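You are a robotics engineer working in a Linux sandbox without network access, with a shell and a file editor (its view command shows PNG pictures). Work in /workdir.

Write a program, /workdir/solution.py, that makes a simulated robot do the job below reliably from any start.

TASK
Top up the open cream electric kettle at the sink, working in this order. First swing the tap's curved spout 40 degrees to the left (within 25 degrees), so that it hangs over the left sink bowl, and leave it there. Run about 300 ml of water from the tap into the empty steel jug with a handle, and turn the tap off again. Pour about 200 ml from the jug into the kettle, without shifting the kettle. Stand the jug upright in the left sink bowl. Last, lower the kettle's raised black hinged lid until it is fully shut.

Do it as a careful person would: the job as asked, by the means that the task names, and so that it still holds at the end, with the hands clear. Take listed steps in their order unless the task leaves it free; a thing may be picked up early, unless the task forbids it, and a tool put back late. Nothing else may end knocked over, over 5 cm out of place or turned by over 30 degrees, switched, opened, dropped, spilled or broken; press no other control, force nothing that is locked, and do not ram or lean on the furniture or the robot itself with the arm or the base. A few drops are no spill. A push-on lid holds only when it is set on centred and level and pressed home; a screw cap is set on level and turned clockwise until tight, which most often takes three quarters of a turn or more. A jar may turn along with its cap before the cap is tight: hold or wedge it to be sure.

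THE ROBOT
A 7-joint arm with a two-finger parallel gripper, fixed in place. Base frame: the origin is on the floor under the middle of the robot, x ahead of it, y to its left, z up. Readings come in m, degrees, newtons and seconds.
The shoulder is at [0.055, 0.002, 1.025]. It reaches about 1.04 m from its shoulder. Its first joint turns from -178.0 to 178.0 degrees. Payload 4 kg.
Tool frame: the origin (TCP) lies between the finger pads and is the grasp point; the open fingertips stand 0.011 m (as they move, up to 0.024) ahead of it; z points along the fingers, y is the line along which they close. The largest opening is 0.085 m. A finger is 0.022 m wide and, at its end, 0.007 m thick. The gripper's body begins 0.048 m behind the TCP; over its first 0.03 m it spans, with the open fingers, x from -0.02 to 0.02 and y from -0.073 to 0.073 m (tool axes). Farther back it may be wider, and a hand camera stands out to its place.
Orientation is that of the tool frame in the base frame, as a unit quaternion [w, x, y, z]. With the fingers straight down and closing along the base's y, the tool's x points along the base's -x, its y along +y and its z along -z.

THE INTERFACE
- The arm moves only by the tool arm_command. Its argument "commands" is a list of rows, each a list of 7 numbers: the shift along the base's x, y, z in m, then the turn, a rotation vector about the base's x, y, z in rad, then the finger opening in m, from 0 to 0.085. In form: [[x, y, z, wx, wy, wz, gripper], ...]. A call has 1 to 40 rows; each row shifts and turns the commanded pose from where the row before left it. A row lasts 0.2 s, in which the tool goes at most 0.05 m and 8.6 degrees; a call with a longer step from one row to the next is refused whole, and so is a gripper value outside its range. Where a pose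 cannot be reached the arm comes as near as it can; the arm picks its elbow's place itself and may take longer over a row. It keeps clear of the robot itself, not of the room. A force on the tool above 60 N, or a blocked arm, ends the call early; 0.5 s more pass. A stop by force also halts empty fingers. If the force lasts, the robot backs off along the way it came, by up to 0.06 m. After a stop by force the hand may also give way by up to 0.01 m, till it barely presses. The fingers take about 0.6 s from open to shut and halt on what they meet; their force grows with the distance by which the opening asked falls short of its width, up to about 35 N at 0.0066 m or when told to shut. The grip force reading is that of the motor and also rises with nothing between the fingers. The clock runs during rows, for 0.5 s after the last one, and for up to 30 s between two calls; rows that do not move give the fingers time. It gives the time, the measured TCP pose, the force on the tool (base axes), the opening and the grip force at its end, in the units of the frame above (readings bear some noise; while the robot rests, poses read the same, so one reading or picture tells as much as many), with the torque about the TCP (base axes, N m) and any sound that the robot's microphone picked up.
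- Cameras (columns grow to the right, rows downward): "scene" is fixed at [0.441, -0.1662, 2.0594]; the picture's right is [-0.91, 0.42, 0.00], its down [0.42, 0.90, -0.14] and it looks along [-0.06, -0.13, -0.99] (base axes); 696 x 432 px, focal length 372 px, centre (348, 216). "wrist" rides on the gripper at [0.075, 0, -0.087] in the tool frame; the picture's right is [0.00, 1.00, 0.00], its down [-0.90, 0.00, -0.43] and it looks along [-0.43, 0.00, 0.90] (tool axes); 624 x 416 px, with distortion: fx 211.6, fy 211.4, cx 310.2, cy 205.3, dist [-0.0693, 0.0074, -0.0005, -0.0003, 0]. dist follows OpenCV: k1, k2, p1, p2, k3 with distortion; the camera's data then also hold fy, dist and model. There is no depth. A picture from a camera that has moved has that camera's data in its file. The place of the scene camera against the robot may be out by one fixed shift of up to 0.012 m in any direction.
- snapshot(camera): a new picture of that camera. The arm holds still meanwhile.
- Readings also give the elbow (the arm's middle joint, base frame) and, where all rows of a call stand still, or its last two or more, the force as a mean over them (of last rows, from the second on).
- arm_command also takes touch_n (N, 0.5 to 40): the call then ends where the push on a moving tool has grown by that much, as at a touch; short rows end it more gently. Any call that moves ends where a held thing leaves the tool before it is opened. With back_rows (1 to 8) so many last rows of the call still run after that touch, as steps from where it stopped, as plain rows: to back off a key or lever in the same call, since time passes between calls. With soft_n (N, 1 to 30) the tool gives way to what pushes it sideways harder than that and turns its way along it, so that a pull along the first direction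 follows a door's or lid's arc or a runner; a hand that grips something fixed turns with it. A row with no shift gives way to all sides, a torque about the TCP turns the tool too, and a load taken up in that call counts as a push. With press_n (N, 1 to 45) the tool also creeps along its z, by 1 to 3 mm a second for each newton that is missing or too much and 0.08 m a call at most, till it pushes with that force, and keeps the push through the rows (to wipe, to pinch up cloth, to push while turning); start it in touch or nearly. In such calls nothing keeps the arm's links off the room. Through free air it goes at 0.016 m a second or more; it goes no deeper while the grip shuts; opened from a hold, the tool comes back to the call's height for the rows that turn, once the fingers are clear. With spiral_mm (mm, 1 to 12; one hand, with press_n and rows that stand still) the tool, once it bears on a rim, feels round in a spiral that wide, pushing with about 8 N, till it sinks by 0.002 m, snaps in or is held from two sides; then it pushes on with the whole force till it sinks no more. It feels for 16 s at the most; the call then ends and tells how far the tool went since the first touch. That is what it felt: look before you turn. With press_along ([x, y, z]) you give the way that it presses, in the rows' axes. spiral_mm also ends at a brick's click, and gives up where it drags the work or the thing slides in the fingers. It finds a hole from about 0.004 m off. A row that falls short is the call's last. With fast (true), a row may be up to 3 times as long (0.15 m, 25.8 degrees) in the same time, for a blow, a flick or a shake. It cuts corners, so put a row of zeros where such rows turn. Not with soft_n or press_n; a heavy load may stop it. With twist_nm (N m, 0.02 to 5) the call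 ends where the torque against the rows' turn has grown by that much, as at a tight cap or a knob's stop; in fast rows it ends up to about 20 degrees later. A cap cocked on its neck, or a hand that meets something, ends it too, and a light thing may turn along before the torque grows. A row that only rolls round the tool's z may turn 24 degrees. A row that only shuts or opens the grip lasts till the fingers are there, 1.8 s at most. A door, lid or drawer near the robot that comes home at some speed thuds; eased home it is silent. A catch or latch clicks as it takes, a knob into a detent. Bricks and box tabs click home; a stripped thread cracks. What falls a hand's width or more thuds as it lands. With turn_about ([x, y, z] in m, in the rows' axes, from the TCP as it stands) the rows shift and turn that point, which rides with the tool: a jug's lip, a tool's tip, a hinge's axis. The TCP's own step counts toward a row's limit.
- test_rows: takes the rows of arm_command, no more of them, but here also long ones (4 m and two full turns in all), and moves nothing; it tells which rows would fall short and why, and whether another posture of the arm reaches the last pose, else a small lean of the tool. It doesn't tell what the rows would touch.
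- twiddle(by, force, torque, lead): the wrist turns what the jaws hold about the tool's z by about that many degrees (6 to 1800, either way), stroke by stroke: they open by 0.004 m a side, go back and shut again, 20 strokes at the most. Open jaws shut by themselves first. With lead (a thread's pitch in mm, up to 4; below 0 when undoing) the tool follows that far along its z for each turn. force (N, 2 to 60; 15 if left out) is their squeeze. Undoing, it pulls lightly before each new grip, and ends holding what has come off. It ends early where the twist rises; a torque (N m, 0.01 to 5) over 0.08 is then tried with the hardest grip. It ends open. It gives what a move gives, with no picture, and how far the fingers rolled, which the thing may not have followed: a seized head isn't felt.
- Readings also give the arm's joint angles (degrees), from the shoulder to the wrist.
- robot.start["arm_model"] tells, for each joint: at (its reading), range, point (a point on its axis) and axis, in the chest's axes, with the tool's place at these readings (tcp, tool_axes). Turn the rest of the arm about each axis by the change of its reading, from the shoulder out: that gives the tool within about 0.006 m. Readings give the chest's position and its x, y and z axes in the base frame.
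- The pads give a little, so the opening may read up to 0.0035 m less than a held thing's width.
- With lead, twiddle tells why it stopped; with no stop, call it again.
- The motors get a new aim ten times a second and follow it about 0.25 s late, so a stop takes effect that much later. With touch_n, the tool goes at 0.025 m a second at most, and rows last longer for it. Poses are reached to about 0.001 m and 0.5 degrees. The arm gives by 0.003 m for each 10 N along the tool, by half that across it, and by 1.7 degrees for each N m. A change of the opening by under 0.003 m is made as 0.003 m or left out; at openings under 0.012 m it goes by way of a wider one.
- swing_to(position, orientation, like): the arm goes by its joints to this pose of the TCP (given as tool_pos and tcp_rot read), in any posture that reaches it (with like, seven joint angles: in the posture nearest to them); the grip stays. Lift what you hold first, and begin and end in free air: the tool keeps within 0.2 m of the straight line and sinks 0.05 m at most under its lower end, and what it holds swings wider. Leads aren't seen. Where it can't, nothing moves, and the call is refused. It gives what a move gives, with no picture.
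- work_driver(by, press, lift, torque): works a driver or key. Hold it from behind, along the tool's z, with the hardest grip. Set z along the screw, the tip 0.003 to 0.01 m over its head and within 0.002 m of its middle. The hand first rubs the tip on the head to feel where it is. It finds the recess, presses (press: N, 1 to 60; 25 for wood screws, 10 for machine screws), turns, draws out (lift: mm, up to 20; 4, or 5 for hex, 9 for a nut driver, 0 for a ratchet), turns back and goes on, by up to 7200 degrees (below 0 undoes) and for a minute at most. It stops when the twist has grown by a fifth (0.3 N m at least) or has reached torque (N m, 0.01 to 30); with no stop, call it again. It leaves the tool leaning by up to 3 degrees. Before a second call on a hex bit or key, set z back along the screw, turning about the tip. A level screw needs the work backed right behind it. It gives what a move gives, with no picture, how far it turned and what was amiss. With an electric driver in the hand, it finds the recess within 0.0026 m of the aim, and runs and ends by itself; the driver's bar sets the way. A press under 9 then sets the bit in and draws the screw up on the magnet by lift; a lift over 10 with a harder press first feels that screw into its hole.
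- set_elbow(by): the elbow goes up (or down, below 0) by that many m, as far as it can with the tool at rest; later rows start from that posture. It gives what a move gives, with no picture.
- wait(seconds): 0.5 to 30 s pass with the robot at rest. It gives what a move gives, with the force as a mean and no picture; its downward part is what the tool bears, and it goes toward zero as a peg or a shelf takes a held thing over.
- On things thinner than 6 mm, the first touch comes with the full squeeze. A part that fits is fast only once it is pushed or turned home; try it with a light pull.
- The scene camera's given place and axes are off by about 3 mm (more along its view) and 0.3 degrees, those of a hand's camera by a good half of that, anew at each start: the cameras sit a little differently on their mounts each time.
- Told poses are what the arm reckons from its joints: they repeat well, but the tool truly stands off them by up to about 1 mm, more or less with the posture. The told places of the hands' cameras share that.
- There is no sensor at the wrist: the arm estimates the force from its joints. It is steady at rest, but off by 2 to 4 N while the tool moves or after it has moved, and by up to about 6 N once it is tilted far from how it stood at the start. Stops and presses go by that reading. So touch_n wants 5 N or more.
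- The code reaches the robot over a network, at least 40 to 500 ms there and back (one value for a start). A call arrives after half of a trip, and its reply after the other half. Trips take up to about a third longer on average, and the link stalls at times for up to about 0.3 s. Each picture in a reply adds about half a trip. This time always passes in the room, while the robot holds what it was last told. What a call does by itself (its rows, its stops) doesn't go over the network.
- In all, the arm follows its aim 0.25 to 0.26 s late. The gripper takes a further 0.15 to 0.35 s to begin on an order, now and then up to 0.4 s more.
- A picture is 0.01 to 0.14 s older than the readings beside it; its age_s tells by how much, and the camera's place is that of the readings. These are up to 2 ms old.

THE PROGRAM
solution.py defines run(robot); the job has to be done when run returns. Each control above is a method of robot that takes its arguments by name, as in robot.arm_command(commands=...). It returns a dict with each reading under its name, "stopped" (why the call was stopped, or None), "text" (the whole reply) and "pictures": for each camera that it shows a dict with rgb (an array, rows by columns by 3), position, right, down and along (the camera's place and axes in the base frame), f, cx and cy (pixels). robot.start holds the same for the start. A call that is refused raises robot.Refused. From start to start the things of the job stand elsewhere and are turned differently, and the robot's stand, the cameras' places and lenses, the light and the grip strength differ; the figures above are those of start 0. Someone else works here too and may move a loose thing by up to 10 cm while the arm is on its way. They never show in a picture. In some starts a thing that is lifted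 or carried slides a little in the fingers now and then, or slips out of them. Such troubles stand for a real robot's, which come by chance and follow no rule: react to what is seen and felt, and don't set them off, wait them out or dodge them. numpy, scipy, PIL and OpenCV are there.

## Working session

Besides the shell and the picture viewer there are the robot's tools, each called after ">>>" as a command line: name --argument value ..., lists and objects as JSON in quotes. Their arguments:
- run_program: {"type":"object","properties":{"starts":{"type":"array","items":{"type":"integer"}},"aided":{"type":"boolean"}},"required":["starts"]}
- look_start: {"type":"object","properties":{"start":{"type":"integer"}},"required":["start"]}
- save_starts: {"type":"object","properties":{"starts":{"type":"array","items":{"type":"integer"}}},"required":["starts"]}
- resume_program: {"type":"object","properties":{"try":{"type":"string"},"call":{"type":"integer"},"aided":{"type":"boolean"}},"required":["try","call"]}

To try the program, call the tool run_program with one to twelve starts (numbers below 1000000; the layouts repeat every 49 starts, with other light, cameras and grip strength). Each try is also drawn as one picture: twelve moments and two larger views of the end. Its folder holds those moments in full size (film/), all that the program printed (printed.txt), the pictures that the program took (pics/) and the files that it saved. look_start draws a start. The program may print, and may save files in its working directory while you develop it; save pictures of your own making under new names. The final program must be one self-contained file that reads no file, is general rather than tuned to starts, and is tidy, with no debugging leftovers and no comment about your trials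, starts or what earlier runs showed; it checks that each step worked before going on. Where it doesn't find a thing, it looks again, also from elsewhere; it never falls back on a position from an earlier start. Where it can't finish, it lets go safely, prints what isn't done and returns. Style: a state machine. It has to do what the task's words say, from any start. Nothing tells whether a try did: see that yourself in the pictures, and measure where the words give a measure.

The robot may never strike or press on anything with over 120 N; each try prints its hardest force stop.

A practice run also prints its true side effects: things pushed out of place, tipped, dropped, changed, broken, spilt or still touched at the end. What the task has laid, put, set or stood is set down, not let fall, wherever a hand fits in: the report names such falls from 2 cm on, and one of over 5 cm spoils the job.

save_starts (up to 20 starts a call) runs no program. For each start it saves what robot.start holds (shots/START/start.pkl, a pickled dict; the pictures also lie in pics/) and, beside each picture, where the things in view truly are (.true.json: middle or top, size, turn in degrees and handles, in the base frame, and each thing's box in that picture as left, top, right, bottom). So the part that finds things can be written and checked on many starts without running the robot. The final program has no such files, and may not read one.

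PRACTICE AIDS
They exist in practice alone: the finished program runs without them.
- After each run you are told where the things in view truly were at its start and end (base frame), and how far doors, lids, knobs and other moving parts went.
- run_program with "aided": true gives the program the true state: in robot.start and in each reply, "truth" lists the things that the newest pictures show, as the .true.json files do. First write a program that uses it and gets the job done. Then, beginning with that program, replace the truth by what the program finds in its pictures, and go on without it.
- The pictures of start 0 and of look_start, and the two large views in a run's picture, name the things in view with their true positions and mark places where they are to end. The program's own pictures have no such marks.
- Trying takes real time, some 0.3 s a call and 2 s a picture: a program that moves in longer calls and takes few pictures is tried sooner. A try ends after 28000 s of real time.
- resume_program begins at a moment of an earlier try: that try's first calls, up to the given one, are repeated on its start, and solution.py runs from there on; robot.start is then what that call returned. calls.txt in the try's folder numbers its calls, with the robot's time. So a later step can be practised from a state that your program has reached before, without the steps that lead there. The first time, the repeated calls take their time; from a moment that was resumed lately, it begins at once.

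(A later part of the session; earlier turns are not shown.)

View /workdir/v/m.png

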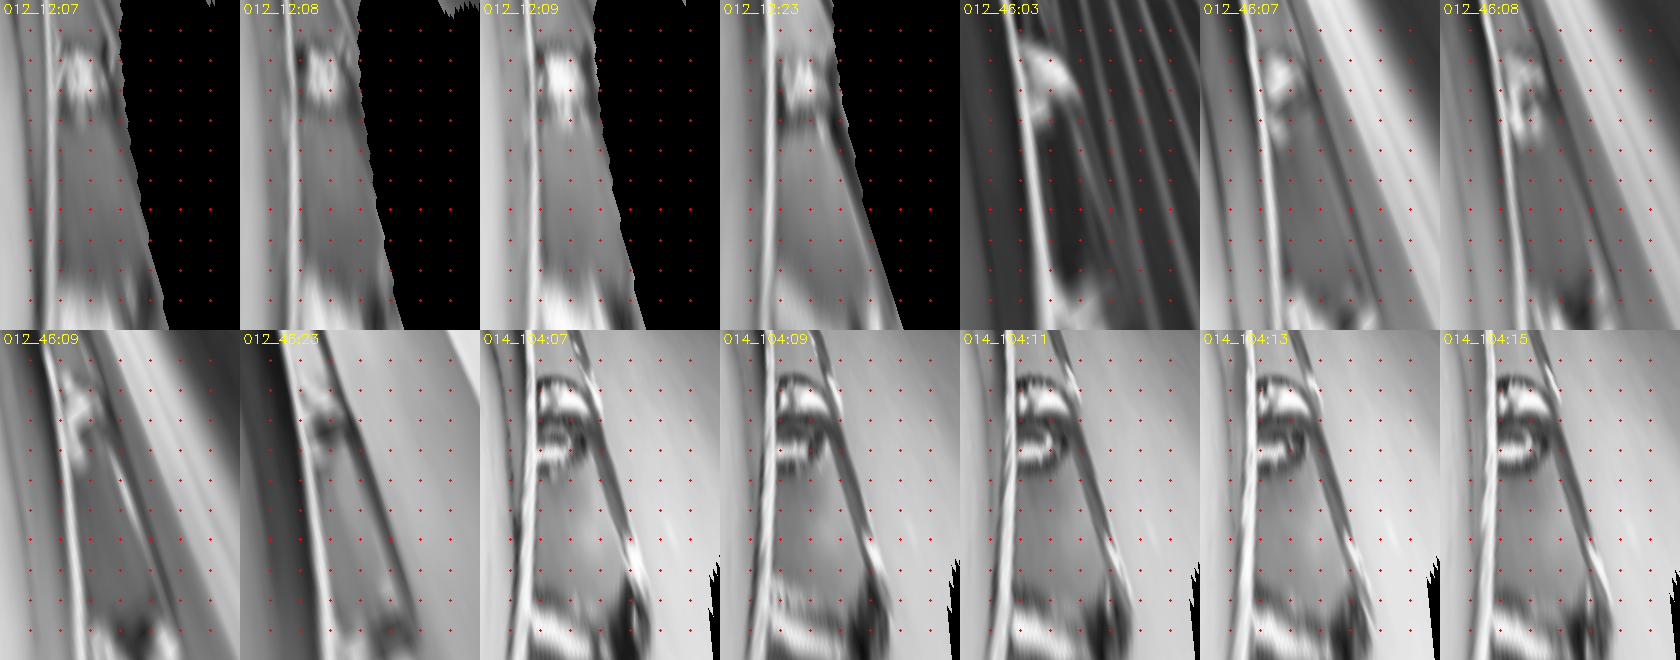

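```bash
cd /workdir; ls; cat build.sh; wc -l src/*.py; cat src/a_head.py
```

```text
__pycache__
aided.py
build.sh
cam.py
dev.py
ds.py
kin.py
logbot.py
mock.py
mont.py
pics
runs
shots
sol.py
solution.py
src
start0
t1.py
t2.py
t3.py
t4.py
t5.py
tab.py
v
cd /workdir; cat src/*.py > sol.py
  212 src/a_head.py
  315 src/b_see.py
  441 src/c_plan.py
  255 src/d_ways.py
  258 src/e_job.py
 1481 total
"""Top up the kettle at the sink.

A state machine swings the spout over the left bowl, stands the jug under it, runs the
water in doses that are checked by the level in the jug, pours into the kettle, stands
the jug in the left bowl and shuts the lid. Things are found by fitting their outlines
to the pictures, and every move is rehearsed on a model of the arm and the sink.

Units are m, rad, N, s and ml. The sink's frame has its origin on the floor under the
spout's pivot, x toward the wall and y to the left. Poses are 4 x 4 matrices.
"""
import collections
import enum
import itertools

import cv2
import numpy as np
from scipy import ndimage, optimize
from scipy.spatial.transform import Rotation

DEG = np.pi / 180
X, Y, Z = np.eye(3)

# The job.
SPOUT_SWING = 40 * DEG
FILL_ML = 300.0
POUR_ML = 200.0

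# The sink and the tap, in the sink's frame.
DECK_Z, BOWL_Z, RACK_Z = 0.893, 0.645, 0.910
LEFT_BOWL, RIGHT_BOWL = np.array([-0.227, 0.2123]), np.array([-0.232, -0.2253])  # middles
BOWL_HALF, BOWL_CORNER, BOWL_EDGE_Z = np.array([0.2548, 0.1974]), 0.088, 0.889
SPOUT_AT_REST = 174.3 * DEG
ARCH_R, ARCH_Z = 0.111, 1.159
STREAM_SLANT = 0.02  # the spray head throws the water this far to the spout's left
LEVER_PIVOT = np.array([-0.033, -0.010, 0.959])
LEVER_AXIS = np.array([0.9435, 0.3313, 0.0])
LEVER_SHUT = 40 * DEG  # from the vertical
LEVER_SLACK = 2 * DEG  # no water comes up to this opening
TAP_FLOW = 2.7 / DEG  # a first guess, in ml a second for each rad of opening

# The jug's frame: origin in the middle of its rim, x toward its handle.
JUG_R, JUG_HEIGHT = 0.0572, 0.100
JUG_DEPTH, JUG_FLOOR_R, JUG_FLARE = 0.0955, 0.0525, 0.022  # its inside widens upward

# The kettle's frame: origin in the middle of its rim, x toward its hinge.
KETTLE_Z, KETTLE_R, BEAK_R = 0.841, 0.057, 0.0778
HINGE = np.array([0.062, 0.0, 0.003])
LID_OPEN = 82 * DEG
LID_R, LID_MIDDLE, LID_LENGTH = 0.058, 0.055, 0.100

# The hand.
WIDE, ASTRIDE, SHUT = 0.085, 0.04, 0.0
CAMERA_PLACE = np.array([0.075, 0.0, -0.087])
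CAMERA_PITCH = 25.5 * DEG


class Setback(Exception):
    """A step did not work out."""


# ---------------------------------------------------------------- geometry

def vec(x, y, z):
    return np.stack(np.broadcast_arrays(x, y, z), -1).astype(float)


def heading(angle):
    return vec(np.cos(angle), np.sin(angle), 0.0)


def bearing(v):
    return np.arctan2(v[..., 1], v[..., 0])


def wrap(angle):
    return (angle + np.pi) % (2 * np.pi) - np.pi


def norm(v):
    return np.linalg.norm(v, axis=-1)


def shift(p):
    p = np.asarray(p, float)
    pose = np.zeros(p.shape[:-1] + (4, 4)) + np.eye(4)
    pose[..., :3, 3] = p
    return pose


def spin(rotvec):
    rotvec = np.array(rotvec, float)
    pose = shift(np.zeros_like(rotvec))
    matrices = Rotation.from_rotvec(rotvec.reshape(-1, 3)).as_matrix()
    pose[..., :3, :3] = matrices.reshape(rotvec.shape + (3,))
    return pose


def turn(axis, angle):
    return spin(np.asarray(angle)[..., None] * axis)


def planar(x, y, z, yaw):
    return shift(vec(x, y, z)) @ turn(Z, yaw)


def place(pose):
    return pose[..., :3, 3]


def yaw_of(pose):
    return bearing(pose[..., :3, 0])


def tilt_of(pose):
    return np.arccos(np.clip(pose[..., 2, 2], -1, 1))


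def inverse(pose):
    return np.linalg.inv(pose)


def carry(pose, points):
    """Points (m, 3) of a frame, seen from outside of it: (..., m, 3)."""
    return points @ np.swapaxes(pose[..., :3, :3], -1, -2) + pose[..., None, :3, 3]


def difference(a, b):
    """The shift and the rotation vector that take pose a to pose b."""
    rotation = b[..., :3, :3] @ np.swapaxes(a[..., :3, :3], -1, -2)
    rotvec = Rotation.from_matrix(rotation.reshape(-1, 3, 3)).as_rotvec()
    return place(b) - place(a), rotvec.reshape(rotation.shape[:-1])


def blend(a, b, shares):
    """Poses on the way from a to b: (len(shares), ..., 4, 4)."""
    step, rotvec = difference(a, b)
    shares = np.reshape(shares, (-1,) + (1,) * step.ndim)
    poses = spin(shares * rotvec) @ a
    poses[..., :3, 3] = place(a) + shares * step
    return poses


def raised(pose, height):
    return shift(vec(0.0, 0.0, height)) @ pose


def backed(pose, distance):
    return pose @ shift(vec(0.0, 0.0, -distance))


def leaning(point, azimuth, lean):
    """The hand over a point, its fingers swung up by lean toward the azimuth."""
    return shift(point) @ turn(Z, azimuth) @ turn(Y, -lean) @ turn(X, np.pi)


def combinations(*choices):
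    return np.array(list(itertools.product(*choices)), float).T


def ring(radius, z=0.0, count=48):
    return radius * heading(np.arange(count) * 2 * np.pi / count) + z * Z


# ---------------------------------------------------------------- the things' shapes

def spout_frame(swing, arc):
    """A frame in the spout's tube: x along it toward the tap, z toward the arch's middle."""
    middle = turn(Z, SPOUT_AT_REST - swing) @ shift([ARCH_R, 0.0, ARCH_Z])
    return middle @ turn(Y, -np.pi / 2 - arc) @ shift(-ARCH_R * Z)


def stream_foot(swing):
    azimuth = SPOUT_AT_REST - swing
    return 2 * ARCH_R * heading(azimuth) + STREAM_SLANT * heading(azimuth - np.pi / 2)


def lever_frame(opening):
    """A frame at the lever's pivot: x along its rod, z along its axis."""
    upright = shift(LEVER_PIVOT)
    upright[:3, :3] = np.transpose([Z, np.cross(LEVER_AXIS, Z), LEVER_AXIS])
    return upright @ turn(Z, LEVER_SHUT + opening)


def lid_frame(opening):
    """A frame at the kettle's hinge: x along the lid, z out of its top."""
    return shift(HINGE) @ turn(Z, np.pi) @ turn(Y, -opening)


def bowl_depth(points, bowl):
    """How far points lie inside a bowl's outline."""
    beyond = np.abs(points[..., :2] - bowl) - BOWL_HALF + BOWL_CORNER
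    return BOWL_CORNER - norm(np.maximum(beyond, 0)) - np.minimum(beyond.max(-1), 0)


def jug_volume(tilt, level):
    """The ml in the jug; the level is the water's height over its floor, along its axis."""
    heights = (np.arange(400) + 0.5) / 400 * JUG_DEPTH
    radii = JUG_FLOOR_R + JUG_FLARE * heights
    shore = np.clip((level - heights) / np.tan(tilt + 1e-6) / radii, -1, 1)
    return 1e6 * JUG_DEPTH * np.mean(radii ** 2 * (np.arccos(-shore) + shore * np.sqrt(1 - shore ** 2)))


def jug_level(tilt, volume):
    return optimize.brentq(lambda level: jug_volume(tilt, level) - max(volume, 0.1), -1, 1)


def brim_tilt(volume):
    """The tilt at which the jug holds just so many ml."""
    lip = JUG_FLOOR_R + JUG_FLARE * JUG_DEPTH
    return optimize.brentq(lambda tilt: jug_volume(tilt, JUG_DEPTH - lip * np.tan(tilt)) - volume, 0.0, 89 * DEG)
```

```bash
cd /workdir; cat src/b_see.py
```

```text
# ---------------------------------------------------------------- pictures

CHANNELS = {"bright": [1 / 3] * 3, "blue": [-1, 0, 1], "black": [-1.05, -0.05, 0.95]}


class View:
    """A picture and its camera, which sits off its told place by misfit, in its own axes."""

    def __init__(self, picture, misfit=np.zeros(3)):
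        self.light = np.log(np.float32(picture["rgb"]) + 12)
        self.axes = np.array([picture["right"], picture["down"], picture["along"]])
        self.position = picture["position"] + misfit @ self.axes
        self.focal = np.array([picture["f"], picture.get("fy", picture["f"])])
        self.centre = np.array([picture["cx"], picture["cy"]])
        self.distortion = np.array(picture.get("dist", np.zeros(5)), float)
        self.images = {}

    def blank_out(self, balls):
        """Forget what the balls (x, y, z, radius) hide."""
        pixels = np.stack(np.indices(self.light.shape[:2])[::-1], -1)
        flat = cv2.undistortPoints(((pixels - self.centre) / self.focal).reshape(-1, 1, 2),
                                   np.eye(3), self.distortion)
        rays = vec(*flat[:, 0].T, 1.0).reshape(self.light.shape) @ self.axes
        rays /= norm(rays)[..., None]
        for toward, radius in zip(balls[:, :3] - self.position, balls[:, 3]):
            if norm(toward) > radius + 0.012:
                self.light[rays @ toward > np.sqrt(toward @ toward - radius ** 2)] = np.nan
        self.images.clear()
        return self

    def project(self, points):
        """The pixels of points; those far out of sight get pixels off the picture."""
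        x, y, z = np.moveaxis((points - self.position) @ self.axes.T, -1, 0)
        x, y = x / np.maximum(z, 1e-6), y / np.maximum(z, 1e-6)
        r2 = x * x + y * y
        k1, k2, p1, p2, k3 = self.distortion
        scale = 1 + r2 * (k1 + r2 * (k2 + r2 * k3)) + 2 * (p2 * x + p1 * y)
        bent = np.stack([x * scale + p2 * r2, y * scale + p1 * r2], -1)
        return np.where(r2[..., None] < 4.5, bent * self.focal + self.centre, -100.0)

    def read(self, points, channel, blur=1.0):
        """A channel of the log picture, blurred by so many pixels; nan where it is not seen."""
        if (channel, blur) not in self.images:
            size = 2 * int(2 * blur + 0.5) + 1
            sharp = self.light @ np.float32(CHANNELS[channel])
            self.images[channel, blur] = cv2.GaussianBlur(sharp, (size, size), blur)
        pixels = np.moveaxis(self.project(points), -1, 0)[::-1]
        return ndimage.map_coordinates(self.images[channel, blur], pixels, order=1, cval=np.nan)

    def pixel_size(self, point):
        return norm(point - self.position) / self.focal[0]


class Line:
    """A line on a thing: points along it, and the directions out across it.

    Its tests rate each point from -1 to 1, for each of the thing's poses.
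    """

    def __init__(self, points, across):
        self.points, self.across = points, across

    def probe(self, view, poses, width, sides, channel="bright"):
        """The picture at so many widths beside the line; a width is 1.5 pixels at least."""
        pixel = view.pixel_size(carry(poses, np.nan_to_num(self.points)).mean((0, 1)))
        width = max(width, 1.5 * pixel)
        blur = max(round(0.8 * width / pixel) / 2, 0.5)
        return [view.read(carry(poses, self.points + side * width * self.across), channel, blur)
                for side in sides]

    def edge(self, view, poses, width):
        """Is it brighter outside of the line than inside?"""
        inside, outside = self.probe(view, poses, width, (-1, 1))
        return saturate(outside - inside, 0.4)

    def lip(self, view, poses, width):
        """Is the line brighter than its inside?"""
        inside, on = self.probe(view, poses, width, (-1, 0))
        return saturate(on - inside, 0.3)

    def ridge(self, view, poses, width):
        """Is the line brighter than both of its sides?"""
        inside, on, outside = self.probe(view, poses, width, (-1, 0, 1))
        return saturate(on - (inside + outside) / 2 - np.abs(inside - outside) / 4, 0.15)

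    def shore(self, view, poses, width):
        """Is it bluer inside of the line than outside? Water is bluer than steel."""
        inside, outside = self.probe(view, poses, width, (-1, 1), "blue")
        return saturate(inside - outside, 0.1)


def trace(corners, count):
    """The line through the corners; its outside is to the right."""
    corners = np.array(corners)
    marks = np.concatenate([[0], np.cumsum(norm(np.diff(corners, axis=0)))])
    ends = np.transpose([np.interp(np.linspace(0, marks[-1], 2 * count + 1), marks, column)
                         for column in corners.T])
    across = np.cross(np.diff(ends[::2], axis=0), Z)
    return Line(ends[1::2], across / norm(across)[:, None])


def saturate(contrast, scale):
    return contrast / (np.abs(contrast) + scale)


def support(*ratings, doubt=0.3):
    """The mean of the ratings that are in sight, discounted where these are few."""
    ratings = np.concatenate(ratings, -1)
    seen = np.isfinite(ratings).sum(-1)
    return np.nansum(ratings, -1) / (seen + doubt * (ratings.shape[-1] - seen))


def peaks(score, guesses, apart, count):
    """The best guesses, each of which differs from the better ones by more than apart."""
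    parts = np.array_split(guesses, len(guesses) // 2000 + 1)
    guesses, best = guesses[np.argsort(-np.concatenate([score(part) for part in parts]))], []
    while len(best) < count and len(guesses):
        best.append(guesses[0])
        guesses = guesses[(np.abs(guesses - guesses[0]) > apart).any(-1)]
    return best


def climb(score, guesses, spread, rounds=10):
    """The numbers near one of the guesses that score best, and their score.

    Each round samples around the best tenth of the last one (the cross-entropy method).
    """
    random, tops = np.random.default_rng(0), []
    for guess in guesses:
        covariance = np.diag(np.square(spread))
        for _ in range(rounds):
            steps = random.multivariate_normal(0 * guess, covariance, 60 * len(guess))
            steps = steps[np.argsort(-score(guess + steps))[:len(steps) // 10]]
            guess, covariance = guess + steps.mean(0), steps.T @ steps / len(steps)
        tops.append(guess)
    scores = score(np.array(tops))
    return tops[np.argmax(scores)], scores.max()


# ---------------------------------------------------------------- finding things

def bowl_edge(bowl):
    around = heading((np.arange(65) + 0.5) * np.pi / 32)
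    corners = bowl + (BOWL_HALF - BOWL_CORNER) * np.sign(around[:, :2])
    return trace(vec(*corners.T, BOWL_EDGE_Z) + BOWL_CORNER * around, 56)


def kettle_rim():
    angles = np.arange(55, 306)
    radii = np.interp(np.abs(angles - 180), [0, 5, 10, 15, 20, 25, 30, 45],
                      [0.0778, 0.0764, 0.072, 0.067, 0.0628, 0.0593, 0.058, KETTLE_R])
    return trace(radii[:, None] * heading(angles * DEG), 60)


BOWL_EDGES = [bowl_edge(LEFT_BOWL), bowl_edge(RIGHT_BOWL)]
JUG_RIM = Line(ring(JUG_R), ring(1.0))
JUG_WIRES = [trace([[0.061, y, -0.008], [0.073, y, -0.010]], 5) for y in (-0.0078, 0.0078)]
KETTLE_MOUTH, KETTLE_RIM = Line(ring(KETTLE_R), ring(1.0)), kettle_rim()
LID_POINTS = np.vstack([ring(0.02, 0.002, 6), ring(0.04, 0.002, 14)]) + LID_MIDDLE * X


def sink_from_afar(views, shoulder):
    """The sink's pose, roughly, or None. The robot stands somewhere before it."""
    def pose(numbers):
        x, y, yaw = np.transpose(numbers)
        return planar(*shoulder[:2], 0.0, yaw) @ shift(vec(x, y, 0.0))

    def score(width):
        return lambda numbers: support(*(bowl.edge(view, pose(numbers), width)
                                         for view in views for bowl in BOWL_EDGES))
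    guesses = combinations(np.arange(0.6, 1.01, 0.03), np.arange(-0.45, 0.2, 0.03),
                           np.arange(-100, 61, 2.5) * DEG).T
    guesses = peaks(score(0.02), guesses, [0.06, 0.15, 10 * DEG], 4)
    numbers, best = climb(score(0.006), guesses, [0.015, 0.015, 1.2 * DEG])
    return pose(numbers) if best > 0.35 else None


def sink_from_near(views, sink):
    """The sink's pose and the misfit of the hand's camera, from views turned differently."""
    def pose(numbers):
        x, y, yaw = np.transpose(numbers[..., :3])
        return sink @ planar(x + LEFT_BOWL[0], y, 0.0, yaw) @ shift(-LEFT_BOWL[0] * X)

    def score(width):
        def rate(numbers):
            misfit = numbers[:, 3:]
            seen = support(*(bowl.edge(view, shift(-misfit @ view.axes) @ pose(numbers), width)
                             for view in views for bowl in BOWL_EDGES))
            return seen - 0.002 * norm(misfit / [0.0015, 0.0015, 0.003]) ** 2
        return rate
    numbers, _ = climb(score(0.008), [np.zeros(6)], [0.008, 0.008, 0.01, 0.001, 0.001, 0.002], 6)
    numbers, best = climb(score(0.0035), [numbers], [0.002, 0.002, 0.003, 0.001, 0.001, 0.002])
    if best < 0.4:
        raise Setback("the bowls do not show clearly")
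    return pose(numbers), numbers[3:]


def jug_rim(view, sink, near=None, within=0.15):
    """The middle of the standing jug's rim, on the rack or in the left bowl, or None."""
    flat = combinations(np.arange(-0.5, 0.0, 0.004), np.arange(0.0, 0.95, 0.004)).T
    on_rack = flat[(flat[:, 0] < -0.05) & (flat[:, 1] > 0.35)]
    in_bowl = flat[bowl_depth(flat, LEFT_BOWL) > JUG_R]
    spots = carry(sink, np.vstack([vec(*on_rack.T, RACK_Z), vec(*in_bowl.T, BOWL_Z)]) + JUG_HEIGHT * Z)
    if near is not None:
        spots = spots[norm(spots - near) < within]
    if not len(spots):
        return None

    def rough(places):
        return (support(JUG_RIM.lip(view, shift(places), 0.004))
                + 0.5 * support(JUG_RIM.ridge(view, shift(places), 0.004)))

    def fine(places):
        return support(JUG_RIM.ridge(view, shift(places), 0.002))
    rim, best = climb(fine, peaks(rough, spots, 0.006, 5), [0.0015, 0.0015, 0.001])
    debug('jug', best)
    return rim if best > 0.35 else None


def handle_yaw(view, rim, expected=None):
    """Which way the standing jug's handle points; the expected way unless another shows."""
    yaws = np.arange(0, 360, 1.5) * DEG
    scores = support(*(wire.ridge(view, shift(rim) @ turn(Z, yaws), 0.005) for wire in JUG_WIRES),
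                     doubt=1.0)
    debug('handle', scores.max(), scores[np.abs(wrap(yaws - yaws[np.argmax(scores)])) > 25 * DEG].max())
    if expected is not None:
        scores = scores + 0.15 * (np.abs(wrap(yaws - expected)) < 10 * DEG)
    return yaws[np.argmax(scores)] if scores.max() > 0.35 else expected


def water_score(view, jugs, levels, width):
    """How well the water's edge shows at these levels, as far as the mouth lets it be seen."""
    up, around = jugs[:, None, 2, :3], ring(1.0)
    slope = up * [1, 1, 0] / up[..., 2:]
    steepness = np.maximum(norm(slope), 1e-6)[..., None]
    rise = (slope * around).sum(-1, keepdims=True)
    depth = levels[:, None, None] - rise * JUG_FLOOR_R
    up_the_wall = (Z + JUG_FLARE * around) / (1 + JUG_FLARE * rise)
    points = (JUG_FLOOR_R * around - JUG_DEPTH * Z
              + depth * np.where(depth > 0, up_the_wall, slope / steepness ** 2))
    across = np.where(depth > 0, around, slope / steepness)
    across = across - (across * up).sum(-1, keepdims=True) * up
    eye = carry(inverse(jugs), view.position[None])
    mouth = points + (eye - points) * points[..., 2:] / (points - eye)[..., 2:]
    seen = (norm(mouth) < JUG_R - 0.006) & (points[..., 2] < 0)
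    line = Line(np.where(seen[..., None], points, np.nan), across / (norm(across)[..., None] + 1e-9))
    return support(line.shore(view, jugs, width), doubt=0.5)


def water_in(view, jug):
    """The ml in the jug, or None."""
    tilt = tilt_of(jug)
    levels = np.arange(jug_level(tilt, 0.0), JUG_DEPTH, 0.00025)
    scores = water_score(view, np.broadcast_to(jug, (len(levels), 4, 4)), levels, 0.0015)
    debug('water', scores.max())
    return jug_volume(tilt, levels[np.argmax(scores)]) if scores.max() > 0.2 else None


def held_jug(view, tool, grip, volume):
    """The jug's pose in the hand, or None. It may have slid and turned since it was gripped so."""
    def pose(numbers):
        return tool @ shift(numbers[..., :3]) @ spin(numbers[..., 3:5] @ grip[:3, :2].T) @ grip

    def score(width):
        def rate(numbers):
            jugs = pose(numbers)
            change = np.log1p((numbers[:, :5] / ([0.002] * 3 + [2 * DEG] * 2)) ** 2).sum(-1)
            return (support(JUG_RIM.ridge(view, jugs, width), doubt=0.6) - 0.003 * change
                    + water_score(view, jugs, level + numbers[:, 5], width))
        return rate
    level = jug_level(tilt_of(tool @ grip), volume)
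    x, z, pitch = combinations(np.arange(-0.018, 0.019, 0.003), np.arange(-0.009, 0.025, 0.003),
                               np.arange(-30, 31, 3) * DEG)
    guesses = np.column_stack([x, 0 * x, z, np.outer(pitch, grip[1, :2]), 0 * x])
    guesses = [np.zeros(6)] + peaks(score(0.004), guesses, [0.006] * 3 + [8 * DEG] * 3, 2)
    numbers, _ = climb(score(0.004), guesses, [0.002, 0.002, 0.002, 2 * DEG, 2 * DEG, 0.006], 6)
    numbers, _ = climb(score(0.002), [numbers], [0.001, 0.001, 0.001, DEG, DEG, 0.002], 12)
    clear = support(JUG_RIM.ridge(view, pose(numbers)[None], 0.002), doubt=0.6)[0]
    debug('held', clear, numbers[:3] * 1e3, numbers[3:5] / DEG)
    return inverse(tool) @ pose(numbers) if clear > 0.25 else None


def kettle_score(view, kettles):
    """How well the kettle's rim and its raised lid show."""
    around = view.read(carry(kettles.mean(0), ring(0.15)), "black")
    usual = np.median(around[np.isfinite(around)]) if np.isfinite(around).any() else np.nan
    lid = view.read(carry(kettles @ lid_frame(LID_OPEN), LID_POINTS), "black") - usual
    return support(KETTLE_RIM.ridge(view, kettles, 0.003)) + 0.4 * support(saturate(lid, 0.1))


def open_kettle(view, sink):
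    """The pose of the open kettle in the right bowl, or None."""
    def pose(numbers):
        x, y, yaw = np.transpose(numbers)
        return sink @ planar(x, y, KETTLE_Z, yaw)

    def mouth(numbers):
        return (support(KETTLE_MOUTH.lip(view, pose(numbers), 0.004))
                + 0.3 * support(KETTLE_MOUTH.shore(view, pose(numbers), 0.012)))

    def whole(numbers):
        return kettle_score(view, pose(numbers))
    spots = combinations(np.arange(-0.45, 0.0, 0.004), np.arange(-0.4, -0.05, 0.004), [0.0]).T
    turns = combinations([-0.003, 0, 0.003], [-0.003, 0, 0.003], np.arange(0, 360, 8) * DEG).T
    guesses = np.vstack([spot + turns for spot in peaks(mouth, spots, 0.008, 8)])
    guesses = peaks(whole, guesses, [0.012, 0.012, 30 * DEG], 4)
    numbers, best = climb(whole, guesses, [0.002, 0.002, 4 * DEG])
    debug('kettle', best)
    return pose(numbers) if best > 0.42 else None


def debug(*values):
    pass
```

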